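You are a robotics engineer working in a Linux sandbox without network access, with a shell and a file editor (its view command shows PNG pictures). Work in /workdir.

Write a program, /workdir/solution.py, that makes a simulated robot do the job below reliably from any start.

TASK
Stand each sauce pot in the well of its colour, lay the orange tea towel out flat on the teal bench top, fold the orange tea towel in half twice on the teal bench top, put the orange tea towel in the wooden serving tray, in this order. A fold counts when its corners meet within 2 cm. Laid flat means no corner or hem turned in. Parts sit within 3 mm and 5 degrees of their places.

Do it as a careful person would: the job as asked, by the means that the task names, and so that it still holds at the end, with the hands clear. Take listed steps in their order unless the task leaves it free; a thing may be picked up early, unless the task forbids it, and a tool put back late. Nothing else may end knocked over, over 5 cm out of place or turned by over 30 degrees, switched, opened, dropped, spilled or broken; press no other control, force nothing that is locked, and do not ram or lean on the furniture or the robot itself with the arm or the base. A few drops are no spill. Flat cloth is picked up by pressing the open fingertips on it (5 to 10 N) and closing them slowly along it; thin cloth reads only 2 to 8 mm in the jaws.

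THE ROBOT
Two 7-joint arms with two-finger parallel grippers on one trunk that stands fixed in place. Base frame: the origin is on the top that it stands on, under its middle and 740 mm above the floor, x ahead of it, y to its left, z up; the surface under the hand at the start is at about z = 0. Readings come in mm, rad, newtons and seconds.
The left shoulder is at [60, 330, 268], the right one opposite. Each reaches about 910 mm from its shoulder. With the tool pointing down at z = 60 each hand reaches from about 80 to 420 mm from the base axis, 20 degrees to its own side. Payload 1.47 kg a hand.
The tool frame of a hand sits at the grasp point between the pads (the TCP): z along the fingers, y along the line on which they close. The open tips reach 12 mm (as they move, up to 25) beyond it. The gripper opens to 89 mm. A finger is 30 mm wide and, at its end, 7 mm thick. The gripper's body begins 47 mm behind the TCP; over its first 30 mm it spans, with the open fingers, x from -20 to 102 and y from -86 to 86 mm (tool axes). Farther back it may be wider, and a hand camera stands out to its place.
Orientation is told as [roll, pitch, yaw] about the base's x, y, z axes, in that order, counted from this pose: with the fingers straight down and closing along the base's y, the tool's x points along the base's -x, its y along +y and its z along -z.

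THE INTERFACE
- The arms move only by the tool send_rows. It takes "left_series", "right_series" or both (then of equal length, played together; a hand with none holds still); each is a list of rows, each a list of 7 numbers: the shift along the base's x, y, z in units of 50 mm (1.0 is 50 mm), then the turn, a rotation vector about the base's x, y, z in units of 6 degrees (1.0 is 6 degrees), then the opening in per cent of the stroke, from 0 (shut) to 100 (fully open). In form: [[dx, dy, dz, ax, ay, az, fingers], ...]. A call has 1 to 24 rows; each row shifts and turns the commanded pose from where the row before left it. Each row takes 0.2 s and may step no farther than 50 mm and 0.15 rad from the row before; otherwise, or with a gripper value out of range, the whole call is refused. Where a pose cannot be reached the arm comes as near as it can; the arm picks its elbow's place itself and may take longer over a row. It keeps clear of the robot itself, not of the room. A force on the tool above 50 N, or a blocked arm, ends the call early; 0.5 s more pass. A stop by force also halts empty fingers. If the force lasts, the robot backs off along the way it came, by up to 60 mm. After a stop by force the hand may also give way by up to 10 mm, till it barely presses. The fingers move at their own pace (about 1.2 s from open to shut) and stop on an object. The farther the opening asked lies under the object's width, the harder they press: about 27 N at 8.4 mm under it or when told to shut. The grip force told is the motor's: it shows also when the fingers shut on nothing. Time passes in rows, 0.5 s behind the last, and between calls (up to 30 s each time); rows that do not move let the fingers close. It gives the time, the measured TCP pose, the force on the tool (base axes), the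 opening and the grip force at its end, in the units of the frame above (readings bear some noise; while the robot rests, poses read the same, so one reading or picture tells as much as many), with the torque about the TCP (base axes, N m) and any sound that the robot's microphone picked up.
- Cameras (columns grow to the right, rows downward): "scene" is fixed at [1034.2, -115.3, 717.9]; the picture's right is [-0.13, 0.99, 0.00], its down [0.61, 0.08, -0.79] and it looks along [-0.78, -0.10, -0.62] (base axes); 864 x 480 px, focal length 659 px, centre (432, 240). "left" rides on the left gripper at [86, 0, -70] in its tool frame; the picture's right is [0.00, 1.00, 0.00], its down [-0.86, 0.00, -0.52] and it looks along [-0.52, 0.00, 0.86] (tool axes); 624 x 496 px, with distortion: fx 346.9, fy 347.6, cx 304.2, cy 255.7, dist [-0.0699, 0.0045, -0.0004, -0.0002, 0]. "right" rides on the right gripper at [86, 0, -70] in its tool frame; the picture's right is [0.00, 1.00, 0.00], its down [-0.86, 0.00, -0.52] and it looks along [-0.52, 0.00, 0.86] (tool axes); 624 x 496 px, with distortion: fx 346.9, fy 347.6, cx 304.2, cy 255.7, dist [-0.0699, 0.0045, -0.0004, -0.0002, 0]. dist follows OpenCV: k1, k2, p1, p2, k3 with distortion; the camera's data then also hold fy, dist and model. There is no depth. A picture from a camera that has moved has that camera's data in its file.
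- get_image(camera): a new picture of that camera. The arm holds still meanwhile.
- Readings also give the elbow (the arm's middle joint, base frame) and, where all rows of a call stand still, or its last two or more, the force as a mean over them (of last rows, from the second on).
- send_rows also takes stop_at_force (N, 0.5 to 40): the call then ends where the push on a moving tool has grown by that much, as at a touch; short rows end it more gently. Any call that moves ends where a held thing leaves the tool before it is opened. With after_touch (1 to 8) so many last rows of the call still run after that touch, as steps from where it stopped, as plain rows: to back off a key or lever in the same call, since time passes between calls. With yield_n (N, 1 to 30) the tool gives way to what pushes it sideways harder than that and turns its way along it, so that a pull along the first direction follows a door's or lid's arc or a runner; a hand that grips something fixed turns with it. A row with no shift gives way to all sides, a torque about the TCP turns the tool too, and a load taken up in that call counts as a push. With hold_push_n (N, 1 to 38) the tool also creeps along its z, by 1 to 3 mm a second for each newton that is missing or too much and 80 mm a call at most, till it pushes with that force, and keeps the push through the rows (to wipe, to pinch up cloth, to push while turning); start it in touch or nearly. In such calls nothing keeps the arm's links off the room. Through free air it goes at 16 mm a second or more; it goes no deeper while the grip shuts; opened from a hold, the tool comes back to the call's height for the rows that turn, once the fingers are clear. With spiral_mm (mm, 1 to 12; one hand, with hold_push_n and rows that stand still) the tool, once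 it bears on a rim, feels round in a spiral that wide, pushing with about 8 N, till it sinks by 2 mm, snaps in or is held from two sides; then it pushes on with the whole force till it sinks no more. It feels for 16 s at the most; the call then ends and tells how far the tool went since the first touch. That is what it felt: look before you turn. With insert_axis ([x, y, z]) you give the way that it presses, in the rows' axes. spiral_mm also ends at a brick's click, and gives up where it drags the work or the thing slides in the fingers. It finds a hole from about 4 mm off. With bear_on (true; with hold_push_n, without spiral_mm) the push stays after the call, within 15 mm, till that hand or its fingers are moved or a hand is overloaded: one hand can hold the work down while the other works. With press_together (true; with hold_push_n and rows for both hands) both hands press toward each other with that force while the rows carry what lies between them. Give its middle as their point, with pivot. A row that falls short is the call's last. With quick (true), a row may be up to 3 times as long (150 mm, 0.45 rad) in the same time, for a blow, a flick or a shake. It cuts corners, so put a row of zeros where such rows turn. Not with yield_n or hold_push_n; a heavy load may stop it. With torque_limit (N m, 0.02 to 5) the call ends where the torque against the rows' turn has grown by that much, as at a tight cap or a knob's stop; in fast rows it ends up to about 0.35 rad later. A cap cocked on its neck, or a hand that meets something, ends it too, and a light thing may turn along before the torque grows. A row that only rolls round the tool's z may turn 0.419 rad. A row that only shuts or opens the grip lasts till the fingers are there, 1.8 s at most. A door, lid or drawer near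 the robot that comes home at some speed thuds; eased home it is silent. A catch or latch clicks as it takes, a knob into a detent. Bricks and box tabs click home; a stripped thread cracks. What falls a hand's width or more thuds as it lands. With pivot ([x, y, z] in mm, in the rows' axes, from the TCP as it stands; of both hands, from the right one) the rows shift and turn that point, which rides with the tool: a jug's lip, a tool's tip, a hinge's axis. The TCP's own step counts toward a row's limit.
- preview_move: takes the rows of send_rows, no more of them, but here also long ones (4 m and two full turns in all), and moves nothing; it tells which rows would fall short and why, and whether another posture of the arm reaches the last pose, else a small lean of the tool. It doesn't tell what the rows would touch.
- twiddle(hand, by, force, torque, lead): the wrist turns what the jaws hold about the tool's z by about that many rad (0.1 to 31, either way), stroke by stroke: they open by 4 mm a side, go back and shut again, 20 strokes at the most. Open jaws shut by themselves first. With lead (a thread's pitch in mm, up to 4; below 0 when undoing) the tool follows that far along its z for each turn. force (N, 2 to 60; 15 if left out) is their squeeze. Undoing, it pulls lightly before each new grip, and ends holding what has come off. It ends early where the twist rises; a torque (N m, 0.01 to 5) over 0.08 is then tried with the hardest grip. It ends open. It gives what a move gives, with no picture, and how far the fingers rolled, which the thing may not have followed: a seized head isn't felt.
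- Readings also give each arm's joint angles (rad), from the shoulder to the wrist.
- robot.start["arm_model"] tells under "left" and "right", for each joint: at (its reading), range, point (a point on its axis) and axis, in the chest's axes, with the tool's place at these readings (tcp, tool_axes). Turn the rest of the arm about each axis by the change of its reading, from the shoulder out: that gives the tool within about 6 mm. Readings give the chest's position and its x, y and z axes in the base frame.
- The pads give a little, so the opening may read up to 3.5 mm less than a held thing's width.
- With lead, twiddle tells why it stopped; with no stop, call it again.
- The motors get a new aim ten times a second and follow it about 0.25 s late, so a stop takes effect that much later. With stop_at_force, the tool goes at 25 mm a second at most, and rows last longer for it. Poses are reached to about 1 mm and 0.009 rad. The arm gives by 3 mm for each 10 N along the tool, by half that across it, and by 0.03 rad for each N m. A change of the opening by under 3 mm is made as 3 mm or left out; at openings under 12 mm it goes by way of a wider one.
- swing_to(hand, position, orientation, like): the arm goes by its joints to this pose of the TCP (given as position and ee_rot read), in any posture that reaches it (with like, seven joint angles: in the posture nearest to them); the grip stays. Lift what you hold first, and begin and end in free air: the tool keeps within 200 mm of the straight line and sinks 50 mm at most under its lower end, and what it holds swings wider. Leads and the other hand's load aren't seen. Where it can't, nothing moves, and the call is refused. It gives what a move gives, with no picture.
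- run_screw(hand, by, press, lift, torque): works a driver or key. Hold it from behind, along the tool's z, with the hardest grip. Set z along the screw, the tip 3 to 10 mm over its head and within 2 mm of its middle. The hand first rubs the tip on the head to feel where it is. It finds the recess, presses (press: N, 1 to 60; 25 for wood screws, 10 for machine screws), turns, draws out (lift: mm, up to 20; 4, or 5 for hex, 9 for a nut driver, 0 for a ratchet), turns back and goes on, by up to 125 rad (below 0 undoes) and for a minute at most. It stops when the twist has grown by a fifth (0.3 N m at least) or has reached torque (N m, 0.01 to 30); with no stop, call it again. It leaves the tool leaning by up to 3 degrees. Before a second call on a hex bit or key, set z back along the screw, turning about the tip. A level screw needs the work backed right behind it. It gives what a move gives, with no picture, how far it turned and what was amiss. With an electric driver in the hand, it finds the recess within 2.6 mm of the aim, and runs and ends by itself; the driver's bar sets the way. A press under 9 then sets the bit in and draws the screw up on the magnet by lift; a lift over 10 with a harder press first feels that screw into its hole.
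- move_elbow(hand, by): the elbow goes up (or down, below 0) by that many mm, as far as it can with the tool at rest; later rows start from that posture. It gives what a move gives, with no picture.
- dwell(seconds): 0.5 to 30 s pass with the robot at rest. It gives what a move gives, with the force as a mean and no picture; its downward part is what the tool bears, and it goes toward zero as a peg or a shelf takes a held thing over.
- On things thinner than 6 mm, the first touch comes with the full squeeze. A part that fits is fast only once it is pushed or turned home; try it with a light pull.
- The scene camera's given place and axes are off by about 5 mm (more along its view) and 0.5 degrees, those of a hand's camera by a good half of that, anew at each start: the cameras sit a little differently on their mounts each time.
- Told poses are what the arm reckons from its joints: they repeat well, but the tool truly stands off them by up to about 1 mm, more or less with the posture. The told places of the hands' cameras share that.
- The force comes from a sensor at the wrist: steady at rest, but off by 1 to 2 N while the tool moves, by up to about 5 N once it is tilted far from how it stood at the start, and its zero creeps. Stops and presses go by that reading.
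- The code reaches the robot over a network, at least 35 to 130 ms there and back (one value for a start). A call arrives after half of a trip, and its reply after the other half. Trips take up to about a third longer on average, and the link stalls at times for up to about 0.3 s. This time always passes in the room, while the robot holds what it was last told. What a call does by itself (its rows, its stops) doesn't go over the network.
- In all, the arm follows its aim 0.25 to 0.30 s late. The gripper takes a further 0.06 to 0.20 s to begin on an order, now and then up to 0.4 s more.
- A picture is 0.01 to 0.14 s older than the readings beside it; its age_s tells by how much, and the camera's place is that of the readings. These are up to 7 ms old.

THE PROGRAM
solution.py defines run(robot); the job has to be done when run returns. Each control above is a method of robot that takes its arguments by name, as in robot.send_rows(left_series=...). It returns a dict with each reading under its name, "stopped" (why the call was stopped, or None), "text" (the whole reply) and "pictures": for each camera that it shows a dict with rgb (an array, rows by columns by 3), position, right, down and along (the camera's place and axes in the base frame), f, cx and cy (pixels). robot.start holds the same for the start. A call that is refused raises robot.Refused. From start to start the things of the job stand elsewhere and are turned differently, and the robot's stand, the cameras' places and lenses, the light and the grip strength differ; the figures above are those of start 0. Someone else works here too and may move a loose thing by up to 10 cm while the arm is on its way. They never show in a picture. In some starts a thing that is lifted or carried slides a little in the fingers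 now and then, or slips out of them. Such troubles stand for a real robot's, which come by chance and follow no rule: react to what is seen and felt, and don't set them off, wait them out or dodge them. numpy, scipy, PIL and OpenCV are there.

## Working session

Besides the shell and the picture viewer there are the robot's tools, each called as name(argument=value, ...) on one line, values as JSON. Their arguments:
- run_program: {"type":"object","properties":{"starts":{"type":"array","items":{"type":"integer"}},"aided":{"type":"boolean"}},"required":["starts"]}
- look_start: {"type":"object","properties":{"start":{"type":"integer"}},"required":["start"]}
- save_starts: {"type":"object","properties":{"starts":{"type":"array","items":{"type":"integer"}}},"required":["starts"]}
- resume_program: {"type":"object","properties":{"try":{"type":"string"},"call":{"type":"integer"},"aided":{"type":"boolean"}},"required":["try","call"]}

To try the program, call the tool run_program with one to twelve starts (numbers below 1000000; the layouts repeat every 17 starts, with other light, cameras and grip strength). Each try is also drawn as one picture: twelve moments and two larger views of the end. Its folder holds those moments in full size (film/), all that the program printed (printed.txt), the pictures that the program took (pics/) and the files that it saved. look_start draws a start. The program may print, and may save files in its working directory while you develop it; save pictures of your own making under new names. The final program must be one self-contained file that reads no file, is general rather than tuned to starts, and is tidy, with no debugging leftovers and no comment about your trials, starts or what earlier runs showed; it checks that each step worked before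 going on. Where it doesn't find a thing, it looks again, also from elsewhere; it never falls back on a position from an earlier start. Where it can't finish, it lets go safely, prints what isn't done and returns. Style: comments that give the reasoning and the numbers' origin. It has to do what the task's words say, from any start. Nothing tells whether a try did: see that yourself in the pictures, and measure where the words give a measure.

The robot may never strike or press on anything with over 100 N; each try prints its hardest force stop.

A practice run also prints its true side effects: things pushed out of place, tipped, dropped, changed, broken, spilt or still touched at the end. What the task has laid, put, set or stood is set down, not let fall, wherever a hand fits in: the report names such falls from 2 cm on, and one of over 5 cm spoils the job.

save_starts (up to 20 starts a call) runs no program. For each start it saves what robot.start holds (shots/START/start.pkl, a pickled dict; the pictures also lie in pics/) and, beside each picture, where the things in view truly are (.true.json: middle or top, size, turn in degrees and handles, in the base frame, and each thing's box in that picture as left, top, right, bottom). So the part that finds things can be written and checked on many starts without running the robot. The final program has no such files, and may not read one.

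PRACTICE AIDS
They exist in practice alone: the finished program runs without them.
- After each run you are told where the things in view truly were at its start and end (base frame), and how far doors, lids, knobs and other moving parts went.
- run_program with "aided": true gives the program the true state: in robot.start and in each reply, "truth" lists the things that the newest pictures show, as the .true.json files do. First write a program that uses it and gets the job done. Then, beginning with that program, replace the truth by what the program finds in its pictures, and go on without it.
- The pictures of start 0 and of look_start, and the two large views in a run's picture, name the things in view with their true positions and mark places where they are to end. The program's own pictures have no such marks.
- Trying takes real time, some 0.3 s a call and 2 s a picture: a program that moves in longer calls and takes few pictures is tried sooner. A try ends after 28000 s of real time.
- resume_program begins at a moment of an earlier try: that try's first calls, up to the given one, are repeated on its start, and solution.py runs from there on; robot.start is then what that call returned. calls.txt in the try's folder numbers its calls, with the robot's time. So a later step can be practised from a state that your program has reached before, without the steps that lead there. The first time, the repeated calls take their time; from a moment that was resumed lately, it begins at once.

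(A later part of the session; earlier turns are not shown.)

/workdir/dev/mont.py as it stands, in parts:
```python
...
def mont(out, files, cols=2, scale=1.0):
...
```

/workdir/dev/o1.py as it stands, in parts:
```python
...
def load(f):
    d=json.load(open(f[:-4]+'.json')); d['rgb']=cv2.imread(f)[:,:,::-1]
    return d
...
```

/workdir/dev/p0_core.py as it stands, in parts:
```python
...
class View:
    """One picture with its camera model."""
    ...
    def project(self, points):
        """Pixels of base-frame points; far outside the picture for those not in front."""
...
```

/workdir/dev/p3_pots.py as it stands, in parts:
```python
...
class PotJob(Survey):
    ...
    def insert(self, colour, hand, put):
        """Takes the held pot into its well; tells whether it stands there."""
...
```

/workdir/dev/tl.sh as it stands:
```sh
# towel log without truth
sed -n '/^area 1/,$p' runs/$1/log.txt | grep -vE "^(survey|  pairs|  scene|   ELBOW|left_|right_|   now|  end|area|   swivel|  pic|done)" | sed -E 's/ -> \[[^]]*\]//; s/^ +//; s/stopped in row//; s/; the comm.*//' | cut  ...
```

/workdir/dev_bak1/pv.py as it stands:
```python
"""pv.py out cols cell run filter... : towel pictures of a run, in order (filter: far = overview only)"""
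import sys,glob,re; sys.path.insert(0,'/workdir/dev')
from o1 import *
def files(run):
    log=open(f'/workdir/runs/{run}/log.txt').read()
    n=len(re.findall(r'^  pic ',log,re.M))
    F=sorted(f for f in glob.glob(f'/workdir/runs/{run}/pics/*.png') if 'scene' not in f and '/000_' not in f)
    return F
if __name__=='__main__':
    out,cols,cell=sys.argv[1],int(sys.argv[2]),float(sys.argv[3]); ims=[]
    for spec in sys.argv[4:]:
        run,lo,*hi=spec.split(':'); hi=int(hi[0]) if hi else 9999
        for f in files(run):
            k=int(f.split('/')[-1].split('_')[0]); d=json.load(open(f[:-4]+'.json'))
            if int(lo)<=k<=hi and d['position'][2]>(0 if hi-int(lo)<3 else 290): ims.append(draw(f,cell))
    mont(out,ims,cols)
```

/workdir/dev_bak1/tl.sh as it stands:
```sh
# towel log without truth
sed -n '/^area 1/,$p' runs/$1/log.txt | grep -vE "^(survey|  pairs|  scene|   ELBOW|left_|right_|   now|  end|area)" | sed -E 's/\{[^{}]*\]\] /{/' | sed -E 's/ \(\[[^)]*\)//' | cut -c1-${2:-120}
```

run_program(starts=[17,18,19,20,21,22,23,24,25,29,30,31], aided=true)

```text
start 17: the program ran to its end; ended at 772 s after 484 calls; force stops 0; side effects: none; picture: runs/017_start17/film.png
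truly, at the start (base frame, mm): wooden serving tray middle [315.0, 2.0, 16.0], turned 147.0 degrees; chilli sauce pot middle [140.0, -229.0, 30.0], turned 8.0 degrees; garlic sauce pot middle [127.0, -590.0, 30.0], turned -80.0 degrees; mint sauce pot middle [235.0, -384.0, 30.0], turned 55.0 degrees; mango sauce pot middle [4.0, -208.0, 30.0], turned 60.0 degrees; orange tea towel middle [434.0, -449.0, 29.0], its own corners [[491.0, -539.0, 7.0], [401.0, -488.0, 1.0], [467.0, -402.0, 1.0], [462.0, -511.0, 45.0]], 15% lying open; teal bench top top [200.0, -100.0, 0.0], turned 90.0 degrees; serving tray top [332.0, 28.0, 6.0], turned 147.0 degrees
truly, at the end (base frame, mm): wooden serving tray middle [315.0, 2.0, 16.0], turned 147.0 degrees; chilli sauce pot middle [307.0, -141.0, 36.0], turned -74.0 degrees; garlic sauce pot middle [266.0, -114.0, 36.0], turned -10.0 degrees; mint sauce pot middle [226.0, -89.0, 36.0], turned 127.0 degrees; mango sauce pot middle [185.0, -61.0, 36.0], turned -47.0 degrees; orange tea towel middle [320.0, 22.0, 15.0], its own corners [[341.0, -84.0, 12.0], [335.0, -73.0, 23.0], [203.0, -8.0, 7.0], [260.0, -9.0, 7.0]], 28% lying open; serving tray top [332.0, 28.0, 6.0], turned 147.0 degrees

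start 18: the program ran to its end; ended at 836 s after 504 calls; force stops 0; side effects: none; picture: runs/017_start18/film.png
truly, at the start (base frame, mm): wooden serving tray middle [299.0, 352.0, 16.0], turned -164.0 degrees; chilli sauce pot middle [142.0, -191.0, 30.0], turned -109.0 degrees; garlic sauce pot middle [49.0, 97.0, 30.0], turned -7.0 degrees; mint sauce pot middle [134.0, 53.0, 30.0], turned 180.0 degrees; mango sauce pot middle [367.0, 42.0, 30.0], turned 150.0 degrees; orange tea towel middle [406.0, -228.0, 25.0], its own corners [[474.0, -292.0, 16.0], [384.0, -271.0, 1.0], [428.0, -193.0, 27.0], [475.0, -288.0, 44.0]], 19% lying open; teal bench top top [200.0, 100.0, 0.0], turned 90.0 degrees; serving tray top [290.0, 381.0, 6.0], turned -164.0 degrees
truly, at the end (base frame, mm): wooden serving tray middle [300.0, 353.0, 16.0], turned -163.0 degrees; chilli sauce pot middle [406.0, 254.0, 36.0], turned 41.0 degrees; garlic sauce pot middle [360.0, 240.0, 36.0], turned -21.0 degrees; mint sauce pot middle [313.0, 225.0, 36.0], turned -128.0 degrees; mango sauce pot middle [266.0, 211.0, 36.0], turned -160.0 degrees; orange tea towel middle [480.0, -268.0, 9.0], its own corners [[418.0, -204.0, 1.0], [326.0, -415.0, 22.0], [534.0, -450.0, 1.0], [522.0, -75.0, 8.0]], 42% lying open; teal bench top top [200.0, 100.0, 0.0], turned 90.0 degrees; serving tray top [291.0, 382.0, 6.0], turned -163.0 degrees
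GIVEUP time

start 19: the program ran to its end; ended at 786 s after 549 calls; force stops 0; side effects: none; picture: runs/017_start19/film.png
truly, at the start (base frame, mm): wooden serving tray middle [335.0, 169.0, 16.0], turned -131.0 degrees; chilli sauce pot middle [10.0, -235.0, 30.0], turned -164.0 degrees; garlic sauce pot middle [175.0, -246.0, 30.0], turned 37.0 degrees; mint sauce pot middle [38.0, -81.0, 30.0], turned -168.0 degrees; mango sauce pot middle [275.0, -89.0, 30.0], turned 121.0 degrees; orange tea towel middle [449.0, -344.0, 28.0], its own corners [[487.0, -450.0, 6.0], [397.0, -357.0, 1.0], [527.0, -293.0, 8.0], [471.0, -416.0, 34.0]], 17% lying open; teal bench top top [200.0, 0.0, 0.0], turned 90.0 degrees; serving tray top [311.0, 189.0, 6.0], turned -131.0 degrees
truly, at the end (base frame, mm): wooden serving tray middle [335.0, 169.0, 16.0], turned -131.0 degrees; chilli sauce pot middle [10.0, -235.0, 30.0], turned -164.0 degrees; garlic sauce pot middle [175.0, -246.0, 30.0], turned 37.0 degrees; mint sauce pot middle [124.0, -12.0, 17.0], turned 129.0 degrees; mango sauce pot middle [382.0, 33.0, 36.0], turned 141.0 degrees; orange tea towel middle [449.0, -344.0, 28.0], its own corners [[487.0, -450.0, 6.0], [397.0, -357.0, 1.0], [527.0, -293.0, 8.0], [471.0, -416.0, 34.0]], 17% lying open; teal bench top top [200.0, 0.0, 0.0], turned 90.0 degrees; serving tray top [311.0, 189.0, 6.0], turned -131.0 degrees
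GIVEUP not in their wells: red, white, green

start 20: the program ran to its end; ended at 844 s after 503 calls; force stops 0; side effects: none; picture: runs/017_start20/film.png
truly, at the start (base frame, mm): wooden serving tray middle [296.0, 346.0, 16.0], turned -173.0 degrees; chilli sauce pot middle [114.0, -611.0, 30.0], turned -29.0 degrees; garlic sauce pot middle [187.0, -378.0, 30.0], turned -73.0 degrees; mint sauce pot middle [166.0, -239.0, 30.0], turned 95.0 degrees; mango sauce pot middle [197.0, -84.0, 30.0], turned -78.0 degrees; orange tea towel middle [377.0, -481.0, 22.0], its own corners [[418.0, -584.0, 15.0], [346.0, -497.0, 1.0], [434.0, -456.0, 19.0], [328.0, -570.0, 38.0]], 25% lying open; teal bench top top [200.0, -100.0, 0.0], turned 90.0 degrees; serving tray top [293.0, 377.0, 6.0], turned -173.0 degrees
truly, at the end (base frame, mm): wooden serving tray middle [302.0, 349.0, 16.0], turned -174.0 degrees; chilli sauce pot middle [389.0, 233.0, 36.0], turned 86.0 degrees; garlic sauce pot middle [341.0, 228.0, 36.0], turned -69.0 degrees; mint sauce pot middle [293.0, 222.0, 36.0], turned 42.0 degrees; mango sauce pot middle [243.0, 217.0, 36.0], turned -58.0 degrees; orange tea towel middle [470.0, -417.0, 5.0], its own corners [[549.0, -186.0, 14.0], [546.0, -549.0, 1.0], [317.0, -596.0, 12.0], [459.0, -395.0, 1.0]], 41% lying open; teal bench top top [200.0, -100.0, 0.0], turned 90.0 degrees; serving tray top [299.0, 380.0, 6.0], turned -174.0 degrees
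GIVEUP time

start 21: the program ran to its end; ended at 773 s after 486 calls; force stops 0; side effects: none; picture: runs/017_start21/film.png
truly, at the start (base frame, mm): wooden serving tray middle [328.0, 26.0, 16.0], turned -29.0 degrees; chilli sauce pot middle [254.0, -401.0, 30.0], turned 113.0 degrees; garlic sauce pot middle [193.0, -552.0, 30.0], turned 173.0 degrees; mint sauce pot middle [58.0, -199.0, 30.0], turned -154.0 degrees; mango sauce pot middle [130.0, -652.0, 30.0], turned -167.0 degrees; orange tea towel middle [409.0, -433.0, 31.0], its own corners [[481.0, -505.0, 12.0], [385.0, -460.0, 1.0], [430.0, -402.0, 3.0], [465.0, -504.0, 30.0]], 14% lying open; teal bench top top [200.0, -100.0, 0.0], turned 90.0 degrees; serving tray top [313.0, -1.0, 6.0], turned -29.0 degrees
truly, at the end (base frame, mm): wooden serving tray middle [334.0, 37.0, 16.0], turned -29.0 degrees; chilli sauce pot middle [331.0, 180.0, 36.0], turned -168.0 degrees; garlic sauce pot middle [375.0, 158.0, 36.0], turned -121.0 degrees; mint sauce pot middle [417.0, 134.0, 36.0], turned 121.0 degrees; mango sauce pot middle [459.0, 111.0, 36.0], turned -92.0 degrees; orange tea towel middle [480.0, -417.0, 8.0], its own corners [[344.0, -602.0, 16.0], [453.0, -406.0, 1.0], [543.0, -182.0, 1.0], [582.0, -530.0, -3.0]], 44% lying open; teal bench top top [200.0, -100.0, 0.0], turned 90.0 degrees; serving tray top [319.0, 9.0, 6.0], turned -29.0 degrees
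GIVEUP time

start 22: the program ran to its end; ended at 772 s after 492 calls; force stops 0; side effects: none; picture: runs/017_start22/film.png
truly, at the start (base frame, mm): wooden serving tray middle [296.0, 358.0, 16.0], turned 176.0 degrees; chilli sauce pot middle [202.0, -255.0, 30.0], turned 144.0 degrees; garlic sauce pot middle [148.0, -28.0, 30.0], turned -109.0 degrees; mint sauce pot middle [46.0, -230.0, 30.0], turned -71.0 degrees; mango sauce pot middle [179.0, 141.0, 30.0], turned 63.0 degrees; orange tea towel middle [385.0, -144.0, 23.0], its own corners [[450.0, -245.0, 23.0], [361.0, -162.0, 1.0], [464.0, -102.0, 23.0], [346.0, -229.0, 13.0]], 26% lying open; serving tray top [298.0, 389.0, 6.0], turned 176.0 degrees
truly, at the end (base frame, mm): wooden serving tray middle [297.0, 358.0, 16.0], turned 176.0 degrees; chilli sauce pot middle [362.0, 228.0, 36.0], turned 96.0 degrees; garlic sauce pot middle [313.0, 232.0, 36.0], turned -157.0 degrees; mint sauce pot middle [265.0, 235.0, 36.0], turned -173.0 degrees; mango sauce pot middle [215.0, 239.0, 36.0], turned 63.0 degrees; orange tea towel middle [309.0, -362.0, 13.0], its own corners [[304.0, -359.0, 23.0], [377.0, -267.0, 22.0], [312.0, -188.0, 16.0], [322.0, -414.0, 33.0]], 29% lying open; teal bench top top [150.0, 150.0, 0.0], turned 90.0 degrees; serving tray top [299.0, 389.0, 6.0], turned 176.0 degrees
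GIVEUP time

start 23: the program ran to its end; ended at 794 s after 498 calls; force stops 0; side effects: none; picture: runs/017_start23/film.png
truly, at the start (base frame, mm): wooden serving tray middle [288.0, 147.0, 16.0], turned 153.0 degrees; chilli sauce pot middle [52.0, -114.0, 30.0], turned 2.0 degrees; garlic sauce pot middle [156.0, -81.0, 30.0], turned -42.0 degrees; mint sauce pot middle [240.0, -237.0, 30.0], turned 22.0 degrees; mango sauce pot middle [201.0, -518.0, 30.0], turned -150.0 degrees; orange tea towel middle [445.0, -333.0, 25.0], its own corners [[500.0, -419.0, 4.0], [412.0, -350.0, 1.0], [499.0, -291.0, 17.0], [461.0, -411.0, 63.0]], 22% lying open; teal bench top top [200.0, 0.0, 0.0], turned 90.0 degrees; serving tray top [302.0, 175.0, 6.0], turned 153.0 degrees
truly, at the end (base frame, mm): wooden serving tray middle [288.0, 147.0, 16.0], turned 153.0 degrees; chilli sauce pot middle [297.0, 2.0, 36.0], turned -35.0 degrees; garlic sauce pot middle [254.0, 24.0, 36.0], turned -26.0 degrees; mint sauce pot middle [210.0, 46.0, 36.0], turned 35.0 degrees; mango sauce pot middle [166.0, 69.0, 36.0], turned -22.0 degrees; orange tea towel middle [297.0, -353.0, 2.0], its own corners [[394.0, -155.0, 1.0], [395.0, -546.0, 6.0], [199.0, -548.0, 1.0], [221.0, -159.0, 1.0]], 81% lying open; teal bench top top [200.0, 0.0, 0.0], turned 90.0 degrees; serving tray top [302.0, 175.0, 6.0], turned 153.0 degrees
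GIVEUP time

start 24: the program ran to its end; ended at 812 s after 494 calls; force stops 0; side effects: none; picture: runs/017_start24/film.png
truly, at the start (base frame, mm): wooden serving tray middle [326.0, 53.0, 16.0], turned 76.0 degrees; chilli sauce pot middle [73.0, -140.0, 30.0], turned 63.0 degrees; garlic sauce pot middle [67.0, -592.0, 30.0], turned -2.0 degrees; mint sauce pot middle [238.0, -127.0, 30.0], turned 66.0 degrees; mango sauce pot middle [227.0, -293.0, 30.0], turned 114.0 degrees; orange tea towel middle [420.0, -427.0, 23.0], its own corners [[474.0, -524.0, 14.0], [390.0, -451.0, 1.0], [474.0, -384.0, 19.0], [394.0, -511.0, 32.0]], 25% lying open; serving tray top [356.0, 45.0, 6.0], turned 76.0 degrees
truly, at the end (base frame, mm): wooden serving tray middle [326.0, 53.0, 16.0], turned 76.0 degrees; chilli sauce pot middle [187.0, 13.0, 36.0], turned 71.0 degrees; garlic sauce pot middle [198.0, 61.0, 36.0], turned 156.0 degrees; mint sauce pot middle [211.0, 108.0, 36.0], turned 88.0 degrees; mango sauce pot middle [223.0, 154.0, 36.0], turned 133.0 degrees; orange tea towel middle [429.0, -372.0, 2.0], its own corners [[315.0, -574.0, 2.0], [296.0, -195.0, 13.0], [540.0, -165.0, 1.0], [559.0, -543.0, 23.0]], 93% lying open; teal bench top top [200.0, -100.0, 0.0], turned 90.0 degrees; serving tray top [356.0, 45.0, 6.0], turned 76.0 degrees
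GIVEUP time

start 25: the program ran to its end; ended at 798 s after 530 calls; force stops 0; side effects: none; picture: runs/017_start25/film.png
truly, at the start (base frame, mm): wooden serving tray middle [260.0, 279.0, 16.0], turned -18.0 degrees; chilli sauce pot middle [164.0, -584.0, 30.0], turned 167.0 degrees; garlic sauce pot middle [301.0, -301.0, 30.0], turned 48.0 degrees; mint sauce pot middle [110.0, -31.0, 30.0], turned 45.0 degrees; mango sauce pot middle [155.0, -272.0, 30.0], turned -136.0 degrees; orange tea towel middle [415.0, -438.0, 26.0], its own corners [[493.0, -500.0, 11.0], [402.0, -470.0, 1.0], [469.0, -375.0, 16.0], [439.0, -513.0, 62.0]], 23% lying open; serving tray top [251.0, 249.0, 6.0], turned -18.0 degrees
truly, at the end (base frame, mm): wooden serving tray middle [261.0, 279.0, 16.0], turned -18.0 degrees; chilli sauce pot middle [231.0, 420.0, 36.0], turned -80.0 degrees; garlic sauce pot middle [278.0, 405.0, 36.0], turned 36.0 degrees; mint sauce pot middle [323.0, 389.0, 36.0], turned 110.0 degrees; mango sauce pot middle [370.0, 375.0, 36.0], turned -148.0 degrees; orange tea towel middle [304.0, -357.0, 3.0], its own corners [[220.0, -563.0, 19.0], [187.0, -218.0, 12.0], [399.0, -139.0, 1.0], [435.0, -508.0, 1.0]], 93% lying open; teal bench top top [200.0, -100.0, 0.0], turned 90.0 degrees; serving tray top [251.0, 249.0, 6.0], turned -18.0 degrees
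GIVEUP time

start 29: the program ran to its end; ended at 813 s after 507 calls; force stops 0; side effects: none; picture: runs/017_start29/film.png
truly, at the start (base frame, mm): wooden serving tray middle [347.0, 223.0, 16.0], turned -1.0 degrees; chilli sauce pot middle [202.0, -222.0, 30.0], turned -130.0 degrees; garlic sauce pot middle [242.0, -27.0, 30.0], turned -39.0 degrees; mint sauce pot middle [108.0, 111.0, 30.0], turned -158.0 degrees; mango sauce pot middle [91.0, -188.0, 30.0], turned -128.0 degrees; orange tea towel middle [392.0, -268.0, 23.0], its own corners [[451.0, -355.0, 13.0], [366.0, -292.0, 1.0], [438.0, -226.0, 24.0], [358.0, -344.0, 1.0]], 25% lying open; teal bench top top [150.0, 100.0, 0.0], turned 90.0 degrees; serving tray top [347.0, 192.0, 6.0], turned -1.0 degrees
truly, at the end (base frame, mm): wooden serving tray middle [347.0, 223.0, 16.0], turned -1.0 degrees; chilli sauce pot middle [276.0, 349.0, 36.0], turned -38.0 degrees; garlic sauce pot middle [324.0, 348.0, 36.0], turned 28.0 degrees; mint sauce pot middle [374.0, 348.0, 36.0], turned -71.0 degrees; mango sauce pot middle [422.0, 346.0, 36.0], turned 36.0 degrees; orange tea towel middle [436.0, -268.0, 9.0], its own corners [[485.0, -436.0, 1.0], [494.0, -74.0, 1.0], [350.0, -230.0, 3.0], [299.0, -414.0, 14.0]], 41% lying open; teal bench top top [150.0, 100.0, 0.0], turned 90.0 degrees; serving tray top [347.0, 192.0, 6.0], turned -1.0 degrees
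GIVEUP time

start 30: the program ran to its end; ended at 775 s after 466 calls; force stops 0; side effects: none; picture: runs/017_start30/film.png
truly, at the start (base frame, mm): wooden serving tray middle [167.0, 76.0, 16.0], turned 179.0 degrees; chilli sauce pot middle [100.0, -636.0, 30.0], turned -94.0 degrees; garlic sauce pot middle [234.0, -717.0, 30.0], turned 145.0 degrees; mint sauce pot middle [179.0, -446.0, 30.0], turned -157.0 degrees; mango sauce pot middle [172.0, -303.0, 30.0], turned 83.0 degrees; orange tea towel middle [373.0, -614.0, 25.0], its own corners [[446.0, -718.0, 19.0], [351.0, -634.0, 1.0], [419.0, -594.0, 19.0], [328.0, -699.0, 1.0]], 23% lying open; teal bench top top [150.0, -250.0, 0.0], turned 90.0 degrees; serving tray top [167.0, 107.0, 6.0], turned 179.0 degrees
truly, at the end (base frame, mm): wooden serving tray middle [167.0, 76.0, 16.0], turned 179.0 degrees; chilli sauce pot middle [238.0, -51.0, 36.0], turned 17.0 degrees; garlic sauce pot middle [190.0, -50.0, 36.0], turned -115.0 degrees; mint sauce pot middle [140.0, -50.0, 36.0], turned -129.0 degrees; mango sauce pot middle [92.0, -49.0, 36.0], turned 99.0 degrees; orange tea towel middle [436.0, -365.0, 6.0], its own corners [[278.0, -539.0, 12.0], [426.0, -308.0, 1.0], [509.0, -156.0, -5.0], [521.0, -519.0, -39.0]], 45% lying open; teal bench top top [150.0, -250.0, 0.0], turned 90.0 degrees; serving tray top [167.0, 107.0, 6.0], turned 179.0 degrees
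GIVEUP time

start 31: the program ran to its end; ended at 422 s after 278 calls; force stops 0; side effects: none; picture: runs/017_start31/film.png
truly, at the start (base frame, mm): wooden serving tray middle [302.0, 86.0, 16.0], turned 26.0 degrees; chilli sauce pot middle [233.0, -545.0, 30.0], turned 144.0 degrees; garlic sauce pot middle [345.0, -194.0, 30.0], turned 59.0 degrees; mint sauce pot middle [164.0, -204.0, 30.0], turned -68.0 degrees; mango sauce pot middle [50.0, -577.0, 30.0], turned -78.0 degrees; orange tea towel middle [402.0, -409.0, 29.0], its own corners [[407.0, -517.0, 7.0], [357.0, -402.0, 1.0], [450.0, -405.0, 11.0], [381.0, -490.0, 38.0]], 16% lying open; teal bench top top [200.0, -100.0, 0.0], turned 90.0 degrees; serving tray top [316.0, 59.0, 6.0], turned 26.0 degrees
truly, at the end (base frame, mm): wooden serving tray middle [297.0, 93.0, 16.0], turned 25.0 degrees; chilli sauce pot middle [185.0, -581.0, 17.0], turned 150.0 degrees; garlic sauce pot middle [222.0, 197.0, 36.0], turned 137.0 degrees; mint sauce pot middle [265.0, 217.0, 36.0], turned -118.0 degrees; mango sauce pot middle [309.0, 238.0, 36.0], turned 67.0 degrees; orange tea towel middle [402.0, -409.0, 29.0], its own corners [[407.0, -517.0, 7.0], [357.0, -402.0, 1.0], [450.0, -405.0, 11.0], [381.0, -490.0, 38.0]], 16% lying open; teal bench top top [200.0, -100.0, 0.0], turned 90.0 degrees; serving tray top [310.0, 65.0, 6.0], turned 25.0 degrees
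GIVEUP not in their wells: red
```

```bash
cd /workdir; for s in 17 18 20 21; do echo "== $s"; sh dev/tl.sh 017_start$s 46; done
```

```text
== 17

FLATTEN heap 175; pinch right [465,-528] 75.5 0 3.5 192; length 208; 
FLATTEN trailed 224; pinch right [368,-418] -90.9 0 2.7 244; length 326; pinch left [331,-302] 119 0 11.3 272; span 378 -1 (11.3 2.7) 282; lay 0 0 (1.15 0.0122); options (); 
FLATTEN hem 303; corner right [238,-608] 105 0.961 True; pinch right [252,-587] 90.3 0 7.4 318; corner left [247,-208] 70.6 0.786 True; pinch left [263,-227] 94.3 0 13.3 327; span 390 -1 (13.3 2.3) 335; lay 0 0 (1.05 0.00945); 
FLATTEN hem 352; corner right [249,-626] 104 0.768 True; pinch right [265,-607] 83 0 3.5 368; corner left [230,-239] 76.2 0.576 True; pinch left [245,-259] 93.6 0 2.3 381; span 385 -1 (2 3.1) 390; lay 0 0 (0.98 0.0127); 
FLATTEN hem 409; corner right [221,-622] 91.1 0.755 True; pinch right [239,-604] 77.5 0 4.3 425; corner left [244,-229] 69.9 0.994 True; pinch left [258,-250] 92.3 0 10.9 435; span 376 -1 (10.5 3.5) 442; lay 0 0 (0.945 0.0114); 
FLATTEN hem 460; corner right [218,-611] 98.1 1.92 True; pinch right [235,-592] 81.8 0 2.7 471; 
FLATTEN heap 484; pinch right [353,-643] 112 0 1.2 500; 
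FLATTEN hem 506; corner right [221,-630] 99.5 1.49 True; pinch right [237,-610] 84.4 0 3.1 521; corner left [258,-226] 54.1 3.48 True; pinch left [271,-248] 87.9 0 2.3 536; span 383 -1 (2.3 3.1) 543; lay 0 0 (0.793 0.022); 
FLATTEN hem 562; corner right [429,-652] 94.4 1.18 True; pinch right [419,-629] 80.1 0 3.1 578; corner left [486,-267] 91.3 0.73 True; pinch left [470,-287] 86.2 -14 2.3 593; OFF 382 left [468,-285,66] [469,-288,74] 86 [-; span 369 1 (1.6 3.1) 601; lay 30 20 (0.367 0.144); STOP 389  19 (left hand): the held thing left ; 
FLATTEN hem 619; corner right [289,-626] 94.3 0.969 True; pinch right [301,-604] 94 0 2.3 630; corner left [279,-233] 94.6 1.31 True; pinch left [292,-255] 87.1 0 3.5 639; span 351 -1 (2.3 2.3) 646; lay 0 0 (0.487 0.0405); 
FOLD1 664; pinch right [374,-584] 91.1 0 2.7 678; pinch left [368,-222] 91.1 0 2.7 687; 
FOLD2 704; pinch right [378,-405] 181 0 2.3 716; 
TRAY left [358,-264] 180 147 [0.55,0.84] 1.78; pinch left [358,-264] 180 0 2.3 750; END 768 {50 [[341,-84,12],[335,-73,23],[203,-8; 
== 18

FLATTEN heap 186; pinch right [451,-303] 93.1 0 3.1 198; length 219; 
FLATTEN trailed 228; pinch right [383,-263] -107 0 3.5 240; length 258; 
FLATTEN trailed 267; pinch right [284,-220] -82.6 0 3.1 285; length 325; pinch left [370,-153] 113 0 2.4 317; span 409 -1 (2.1 2.8) 326; lay 0 0 (0.366 0.887); options ((0.75 [399,-404])); corner right [401,-403] 95.4 1.29 True; pinch right [380,-389] 114 0 2.4 352; span 354 1 (2.1 2.4) 358; lay 30 0 (0.312 0.517); 
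FLATTEN trailed 376; pinch right [522,-97] -89.8 0 3.1 394; length 342; pinch left [283,-148] 98.2 0 4.5 421; span 427 -1 (4.5 2.8) 431; lay 0 0 (0.477 0.0158); options ((1.21 [421,-381])); corner right [422,-382] 88.1 0.476 True; pinch right [401,-368] 113 0 2.8 462; span 351 1 (4.5 2.8) 468; lay 30 0 (0.404 0.0901); 
FLATTEN trailed 489; pinch right [539,-116] -108 0 13.6 502; length 262; 
FLATTEN trailed 529; pinch right [335,-234] -69.9 0 5.6 543; length 337; pinch left [360,-139] 118 0 0 569; 
FLATTEN trailed 584; pinch right [367,-150] -71.7 0 0.7 601; 
FLATTEN heap 608; pinch right [371,-142] -68.9 0 2.8 625; length 370; pinch left [350,-110] 104 0 2.8 656; span 442 -1 (2.4 2.1) 665; lay 0 0 (0.685 0.433); options ((0.845 [424,-386])); corner right [426,-385] 89.3 1.4 True; pinch right [403,-375] 124 0 2.8 695; span 347 1 (2.4 2.8) 702; lay 30 0 (0.681 0.176); 
FLATTEN trailed 719; pinch right [539,-101] -113 0 3.1 736; length 319; pinch left [334,-157] 101 0 2.8 767; span 421 -1 (2.8 3.1) 778; lay 0 0 (0.914 0.776); options ((1.19 [398,-381])); corner right [400,-382] 86.4 1.13 True; pinch right [378,-370] 117 0 2.8 807; span 361 1 (2.8 2.8) 814; lay 30 0 (0.907 0.495); GIVEUP time; 
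== 20

FLATTEN heap 191; pinch right [390,-576] 73.3 0 3.1 204; length 321; pinch left [308,-272] 126 0 2.7 234; span 410 -1 (2.7 3.1) 244; lay 0 0 (0.404 0.0406); OFF 162 right [211,-602,29] [213,-604,37] 90.1; options ((1.11 [403,-511])); corner right [405,-508] 93.3 1.37 True; pinch right [385,-492] 109 0 4.3 269; span 345 1 (2.7 2) 276; lay 30 0 (0.306 0.0859); 
FLATTEN trailed 293; pinch right [527,-198] -113 0 3.5 310; length 371; pinch left [355,-218] 85.5 0 3.5 338; span 444 -1 (3.1 3.5) 347; lay 0 0 (0.684 0.149); options ((1.38 [389,-505])); corner right [388,-501] 99.7 0.966 True; pinch right [366,-489] 118 0 2.7 375; span 338 1 (3.1 2.7) 382; lay 30 0 (0.54 0.132); 
FLATTEN trailed 400; pinch right [540,-202] -110 0 3.1 419; length 395; pinch left [323,-197] 116 0 2.7 448; span 445 -1 (2.7 3.1) 457; lay 0 0 (1.03 0.187); options ((0.372 [429,-504])); corner right [430,-502] 93.2 1.05 True; pinch right [407,-492] 122 0 3.1 487; span 360 1 (2.7 2.3) 493; lay 30 0 (0.91 0.233); 
FLATTEN trailed 510; pinch right [541,-210] -95.8 0 3.1 527; length 313; pinch left [460,-294] 63.2 -21 2.3 561; span 445 -1 (2.3 2.7) 573; lay 0 0 (0.0681 0.256); options ((2.36 [407,-494])); corner right [407,-493] 107 2.3 True; pinch right [384,-482] 121 0 2.7 603; span 346 1 (2 2.7) 610; lay 30 0 (0.0677 0.306); 
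FLATTEN trailed 629; pinch right [537,-213] -114 0 12.5 640; length 327; pinch left [272,-250] 98.7 0 10.1 666; span 443 -1 (9.4 12.1) 676; lay 0 0 (0.372 0.209); options ((1.32 [432,-474])); corner right [433,-473] 93.2 0.864 True; pinch right [409,-464] 125 0 2.7 704; span 341 1 (9.8 2.7) 711; lay 30 0 (0.283 0.242); 
FLATTEN trailed 732; pinch right [540,-190] -86.3 0 3.9 748; length 366; pinch left [407,-223] 83.7 0 2.7 780; span 444 -1 (2.7 3.1) 791; lay 0 0 (0.656 0.201); options ((1.63 [406,-496])); corner right [406,-492] 102 1.72 True; pinch right [383,-482] 122 0 2.7 819; span 351 1 (2.7 2.7) 825; lay 30 0 (0.531 0.261); GIVEUP time; 
== 21

FLATTEN heap 261; pinch right [458,-498] 158 0 4.8 273; length 250; 
FLATTEN trailed 302; pinch right [414,-371] -99.9 0 3.7 319; length 290; 
FLATTEN trailed 348; pinch right [374,-352] -86.3 0 4.4 360; length 284; 
FLATTEN trailed 390; pinch right [398,-320] -123 0 3.7 406; length 377; pinch left [424,-223] 75.3 0 8.1 432; span 444 -1 (8.5 3.7) 441; lay 0 0 (0.281 0.094); options (); 
FLATTEN trailed 463; pinch right [248,-209] 108 -14 4.4 481; length 304; pinch left [341,-295] 96.6 0 3.2 508; span 443 -1 (3.2 2.8) 519; lay 0 0 (0.488 1.1); OFF 331 right [220,-642,29] [222,-645,37] 89.8; options ((4.94 [396,-525]) (4.15 [410,-472])); corner right [408,-472] 136 1.15 True; pinch right [385,-462] 123 0 2.3 546; span 300 1 (3.2 2.3) 551; lay 30 0 (0.398 0.0426); 
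FLATTEN trailed 570; pinch right [536,-211] -98.9 0 8.1 581; length 352; pinch left [448,-254] 81.4 -7 2.8 611; span 436 -1 (2.8 3.9) 622; lay 0 0 (0.641 0.0419); options ((1.54 [376,-516])); corner right [374,-513] 95.9 1.07 True; pinch right [352,-501] 118 0 2.8 646; span 340 1 (2.8 2.8) 653; lay 30 0 (0.447 0.0467); 
FLATTEN trailed 672; pinch right [538,-219] -92.9 0 12.4 684; length 365; pinch left [452,-236] 94.9 0 3.7 715; span 443 -1 (3.7 2.8) 724; lay 0 0 (0.855 0.0839); options ((3.25 [376,-514]) (9.2 [358,-449])); corner right [378,-503] 122 5.72 True; pinch right [357,-488] 111 0 2.8 748; span 330 1 (3.7 2.8) 754; lay 30 0 (0.712 0.0845); GIVEUP time; 
```

```bash
cd /workdir; python3 dev/pv.py v/a.png 4 1.5 '<lay 30' 017_start18 017_start20 017_start21; grep -A3 "span.* 1 " runs/017_start20/log.txt | grep -E "scene|pic" | cut -c1-200 | head -6; grep -B8 "span.* 1 " runs/017_start20/log.txt | cut -c1-220 | head -12
```

```text
  scene 177 {321 [[386,-546,51],[374,-427,265],[364,-169,312],[366,-558,321]] 0.15}
  pic #33 right t 293 (0.593 ([406,-374] 92.4 [397,280]) [16,2,202,7] 0.911) {30 [[284,-579,1],[509,-419,1],[541,-167,1],[557,-550,9]] 0.59}
  scene 238 {316 [[364,-169,306],[366,-563,301],[340,-547,71],[370,-412,194]] 0.13}
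  pic #41 right t 398 (0.42 ([508,-418] 60.1 [478,211]) [120,180,13,3] 0.852) {34 [[553,-173,11],[538,-553,1],[311,-568,21],[421,-408,1]] 0.42}
  scene 302 {327 [[360,-570,60],[375,-420,216],[365,-172,313],[374,-557,282]] 0.13}
  pic #50 right t 510 (0.47 ([500,-428] 59.3 [479,219]) [119,178,19,4] 0.906) {25 [[286,-585,4],[461,-410,3],[546,-178,6],[561,-557,1]] 0.47}
  scene 156 {327 [[360,-634,327],[363,-370,140],[364,-169,313],[345,-498,107]] 0.14}
  lay 0 0 (0.404 0.0406)
   OFF 162 right [211,-602,29] [213,-604,37] 90.1 [0.0,0.0]
  pic #30 right t 259 (0.498 ([305,-422] 84.5 [428,209]) [123,116,5,6] 0.893) {24 [[187,-612,1],[402,-366,1],[241,-167,18],[405,-510,8]] 0.49}
  options ((1.11 [403,-511]))
  pic #31 right t 262 (0.417 ([306,-410] 85.4 [427,208]) [110,121,10,16] 0.582) {24 [[187,-612,1],[402,-366,1],[241,-167,18],[405,-510,8]] 0.49}
  corner right [405,-508] 93.3 1.37 True
  pinch right [385,-492] 109 0 -> [387,-494,5] 4.3 269
  span 345 1 (2.7 2) 276
--
  span 444 -1 (3.1 3.5) 347
  scene 217 {324 [[365,-167,306],[367,-505,145],[366,-670,310],[355,-351,118]] 0.15}
```

View /workdir/v/a.png

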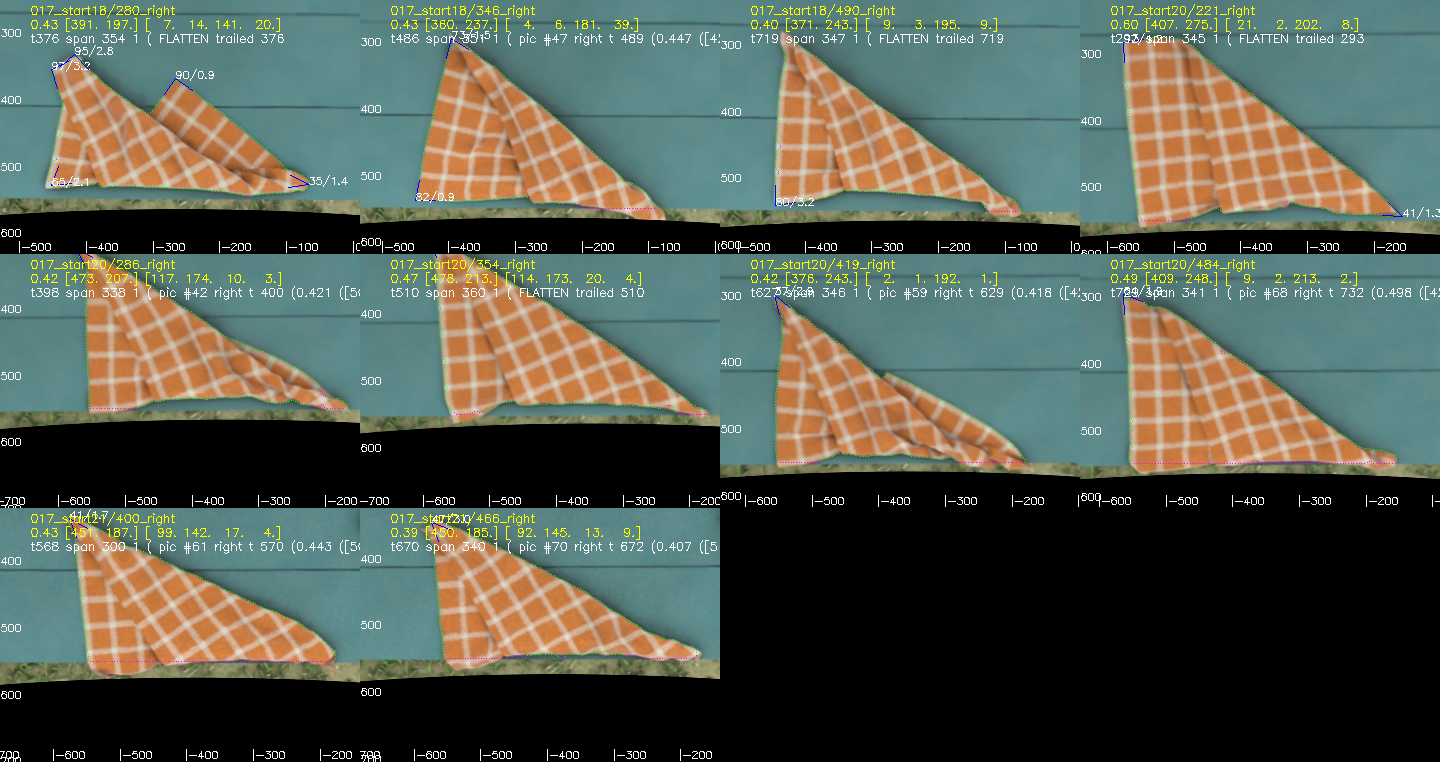

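```bash
cd /workdir; ls runs/017_start20/pics/*scene.png runs/017_start18/pics/*scene.png | tr '\n' ' '; cat dev/mont.py; python3 - <<'E'
import sys,glob; sys.path.insert(0,'dev')
from o1 import *
ims=[]
for r in ('017_start20','017_start18'):
    F=sorted(glob.glob(f'runs/{r}/pics/*scene.png'))[1:5]
    y=-380 if r[-2:]=='20' else -250
    for f in F:
        v=View(load(f)); u=v.project(np.array([360,y,170.])); w=abs(v.project(np.array([360,y,470.]))-u).max()
        im=cv2.getRectSubPix(v.rgb[:,:,::-1].copy(),(int(2.2*w),int(2*w)),tuple(u.tolist())); ims.append(cv2.resize(im,(385,350)))
mont('v/a.png',ims,4)
E
```

```text
runs/017_start18/pics/000_scene.png runs/017_start18/pics/246_scene.png runs/017_start18/pics/268_scene.png runs/017_start18/pics/311_scene.png runs/017_start18/pics/334_scene.png runs/017_start18/pics/456_scene.png runs/017_start18/pics/478_scene.png runs/017_start18/pics/519_scene.png runs/017_start18/pics/540_scene.png runs/017_start20/pics/000_scene.png runs/017_start20/pics/185_scene.png runs/017_start20/pics/208_scene.png runs/017_start20/pics/252_scene.png runs/017_start20/pics/274_scene.png runs/017_start20/pics/320_scene.png runs/017_start20/pics/342_scene.png runs/017_start20/pics/385_scene.png runs/017_start20/pics/407_scene.png runs/017_start20/pics/451_scene.png runs/017_start20/pics/472_scene.png runs/017_start20/pics/517_scene.png runs/017_start20/pics/538_scene.png import sys, cv2, numpy as np, os
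def mont(out, files, cols=2, scale=1.0):
    ims=[]
    for f in files:
        im=cv2.imread(f) if isinstance(f,str) else f
        if scale!=1: im=cv2.resize(im,None,fx=scale,fy=scale,interpolation=cv2.INTER_AREA if scale<1 else cv2.INTER_CUBIC)
        if isinstance(f,str): cv2.putText(im,'/'.join([p for p in f.split('/') if p not in('runs','pics')])[:-4],(4,14),0,0.45,(0,255,255),1)
        ims.append(im)
    H=max(i.shape[0] for i in ims); W=max(i.shape[1] for i in ims)
    rows=(len(ims)+cols-1)//cols
    o=np.zeros((rows*H,cols*W,3),np.uint8)
    for k,i in enumerate(ims): o[k//cols*H:k//cols*H+i.shape[0],k%cols*W:k%cols*W+i.shape[1]]=i
    cv2.imwrite(out,o)
if __name__=='__main__':
    mont(sys.argv[1],sys.argv[4:],int(sys.argv[2]),float(sys.argv[3]))
```

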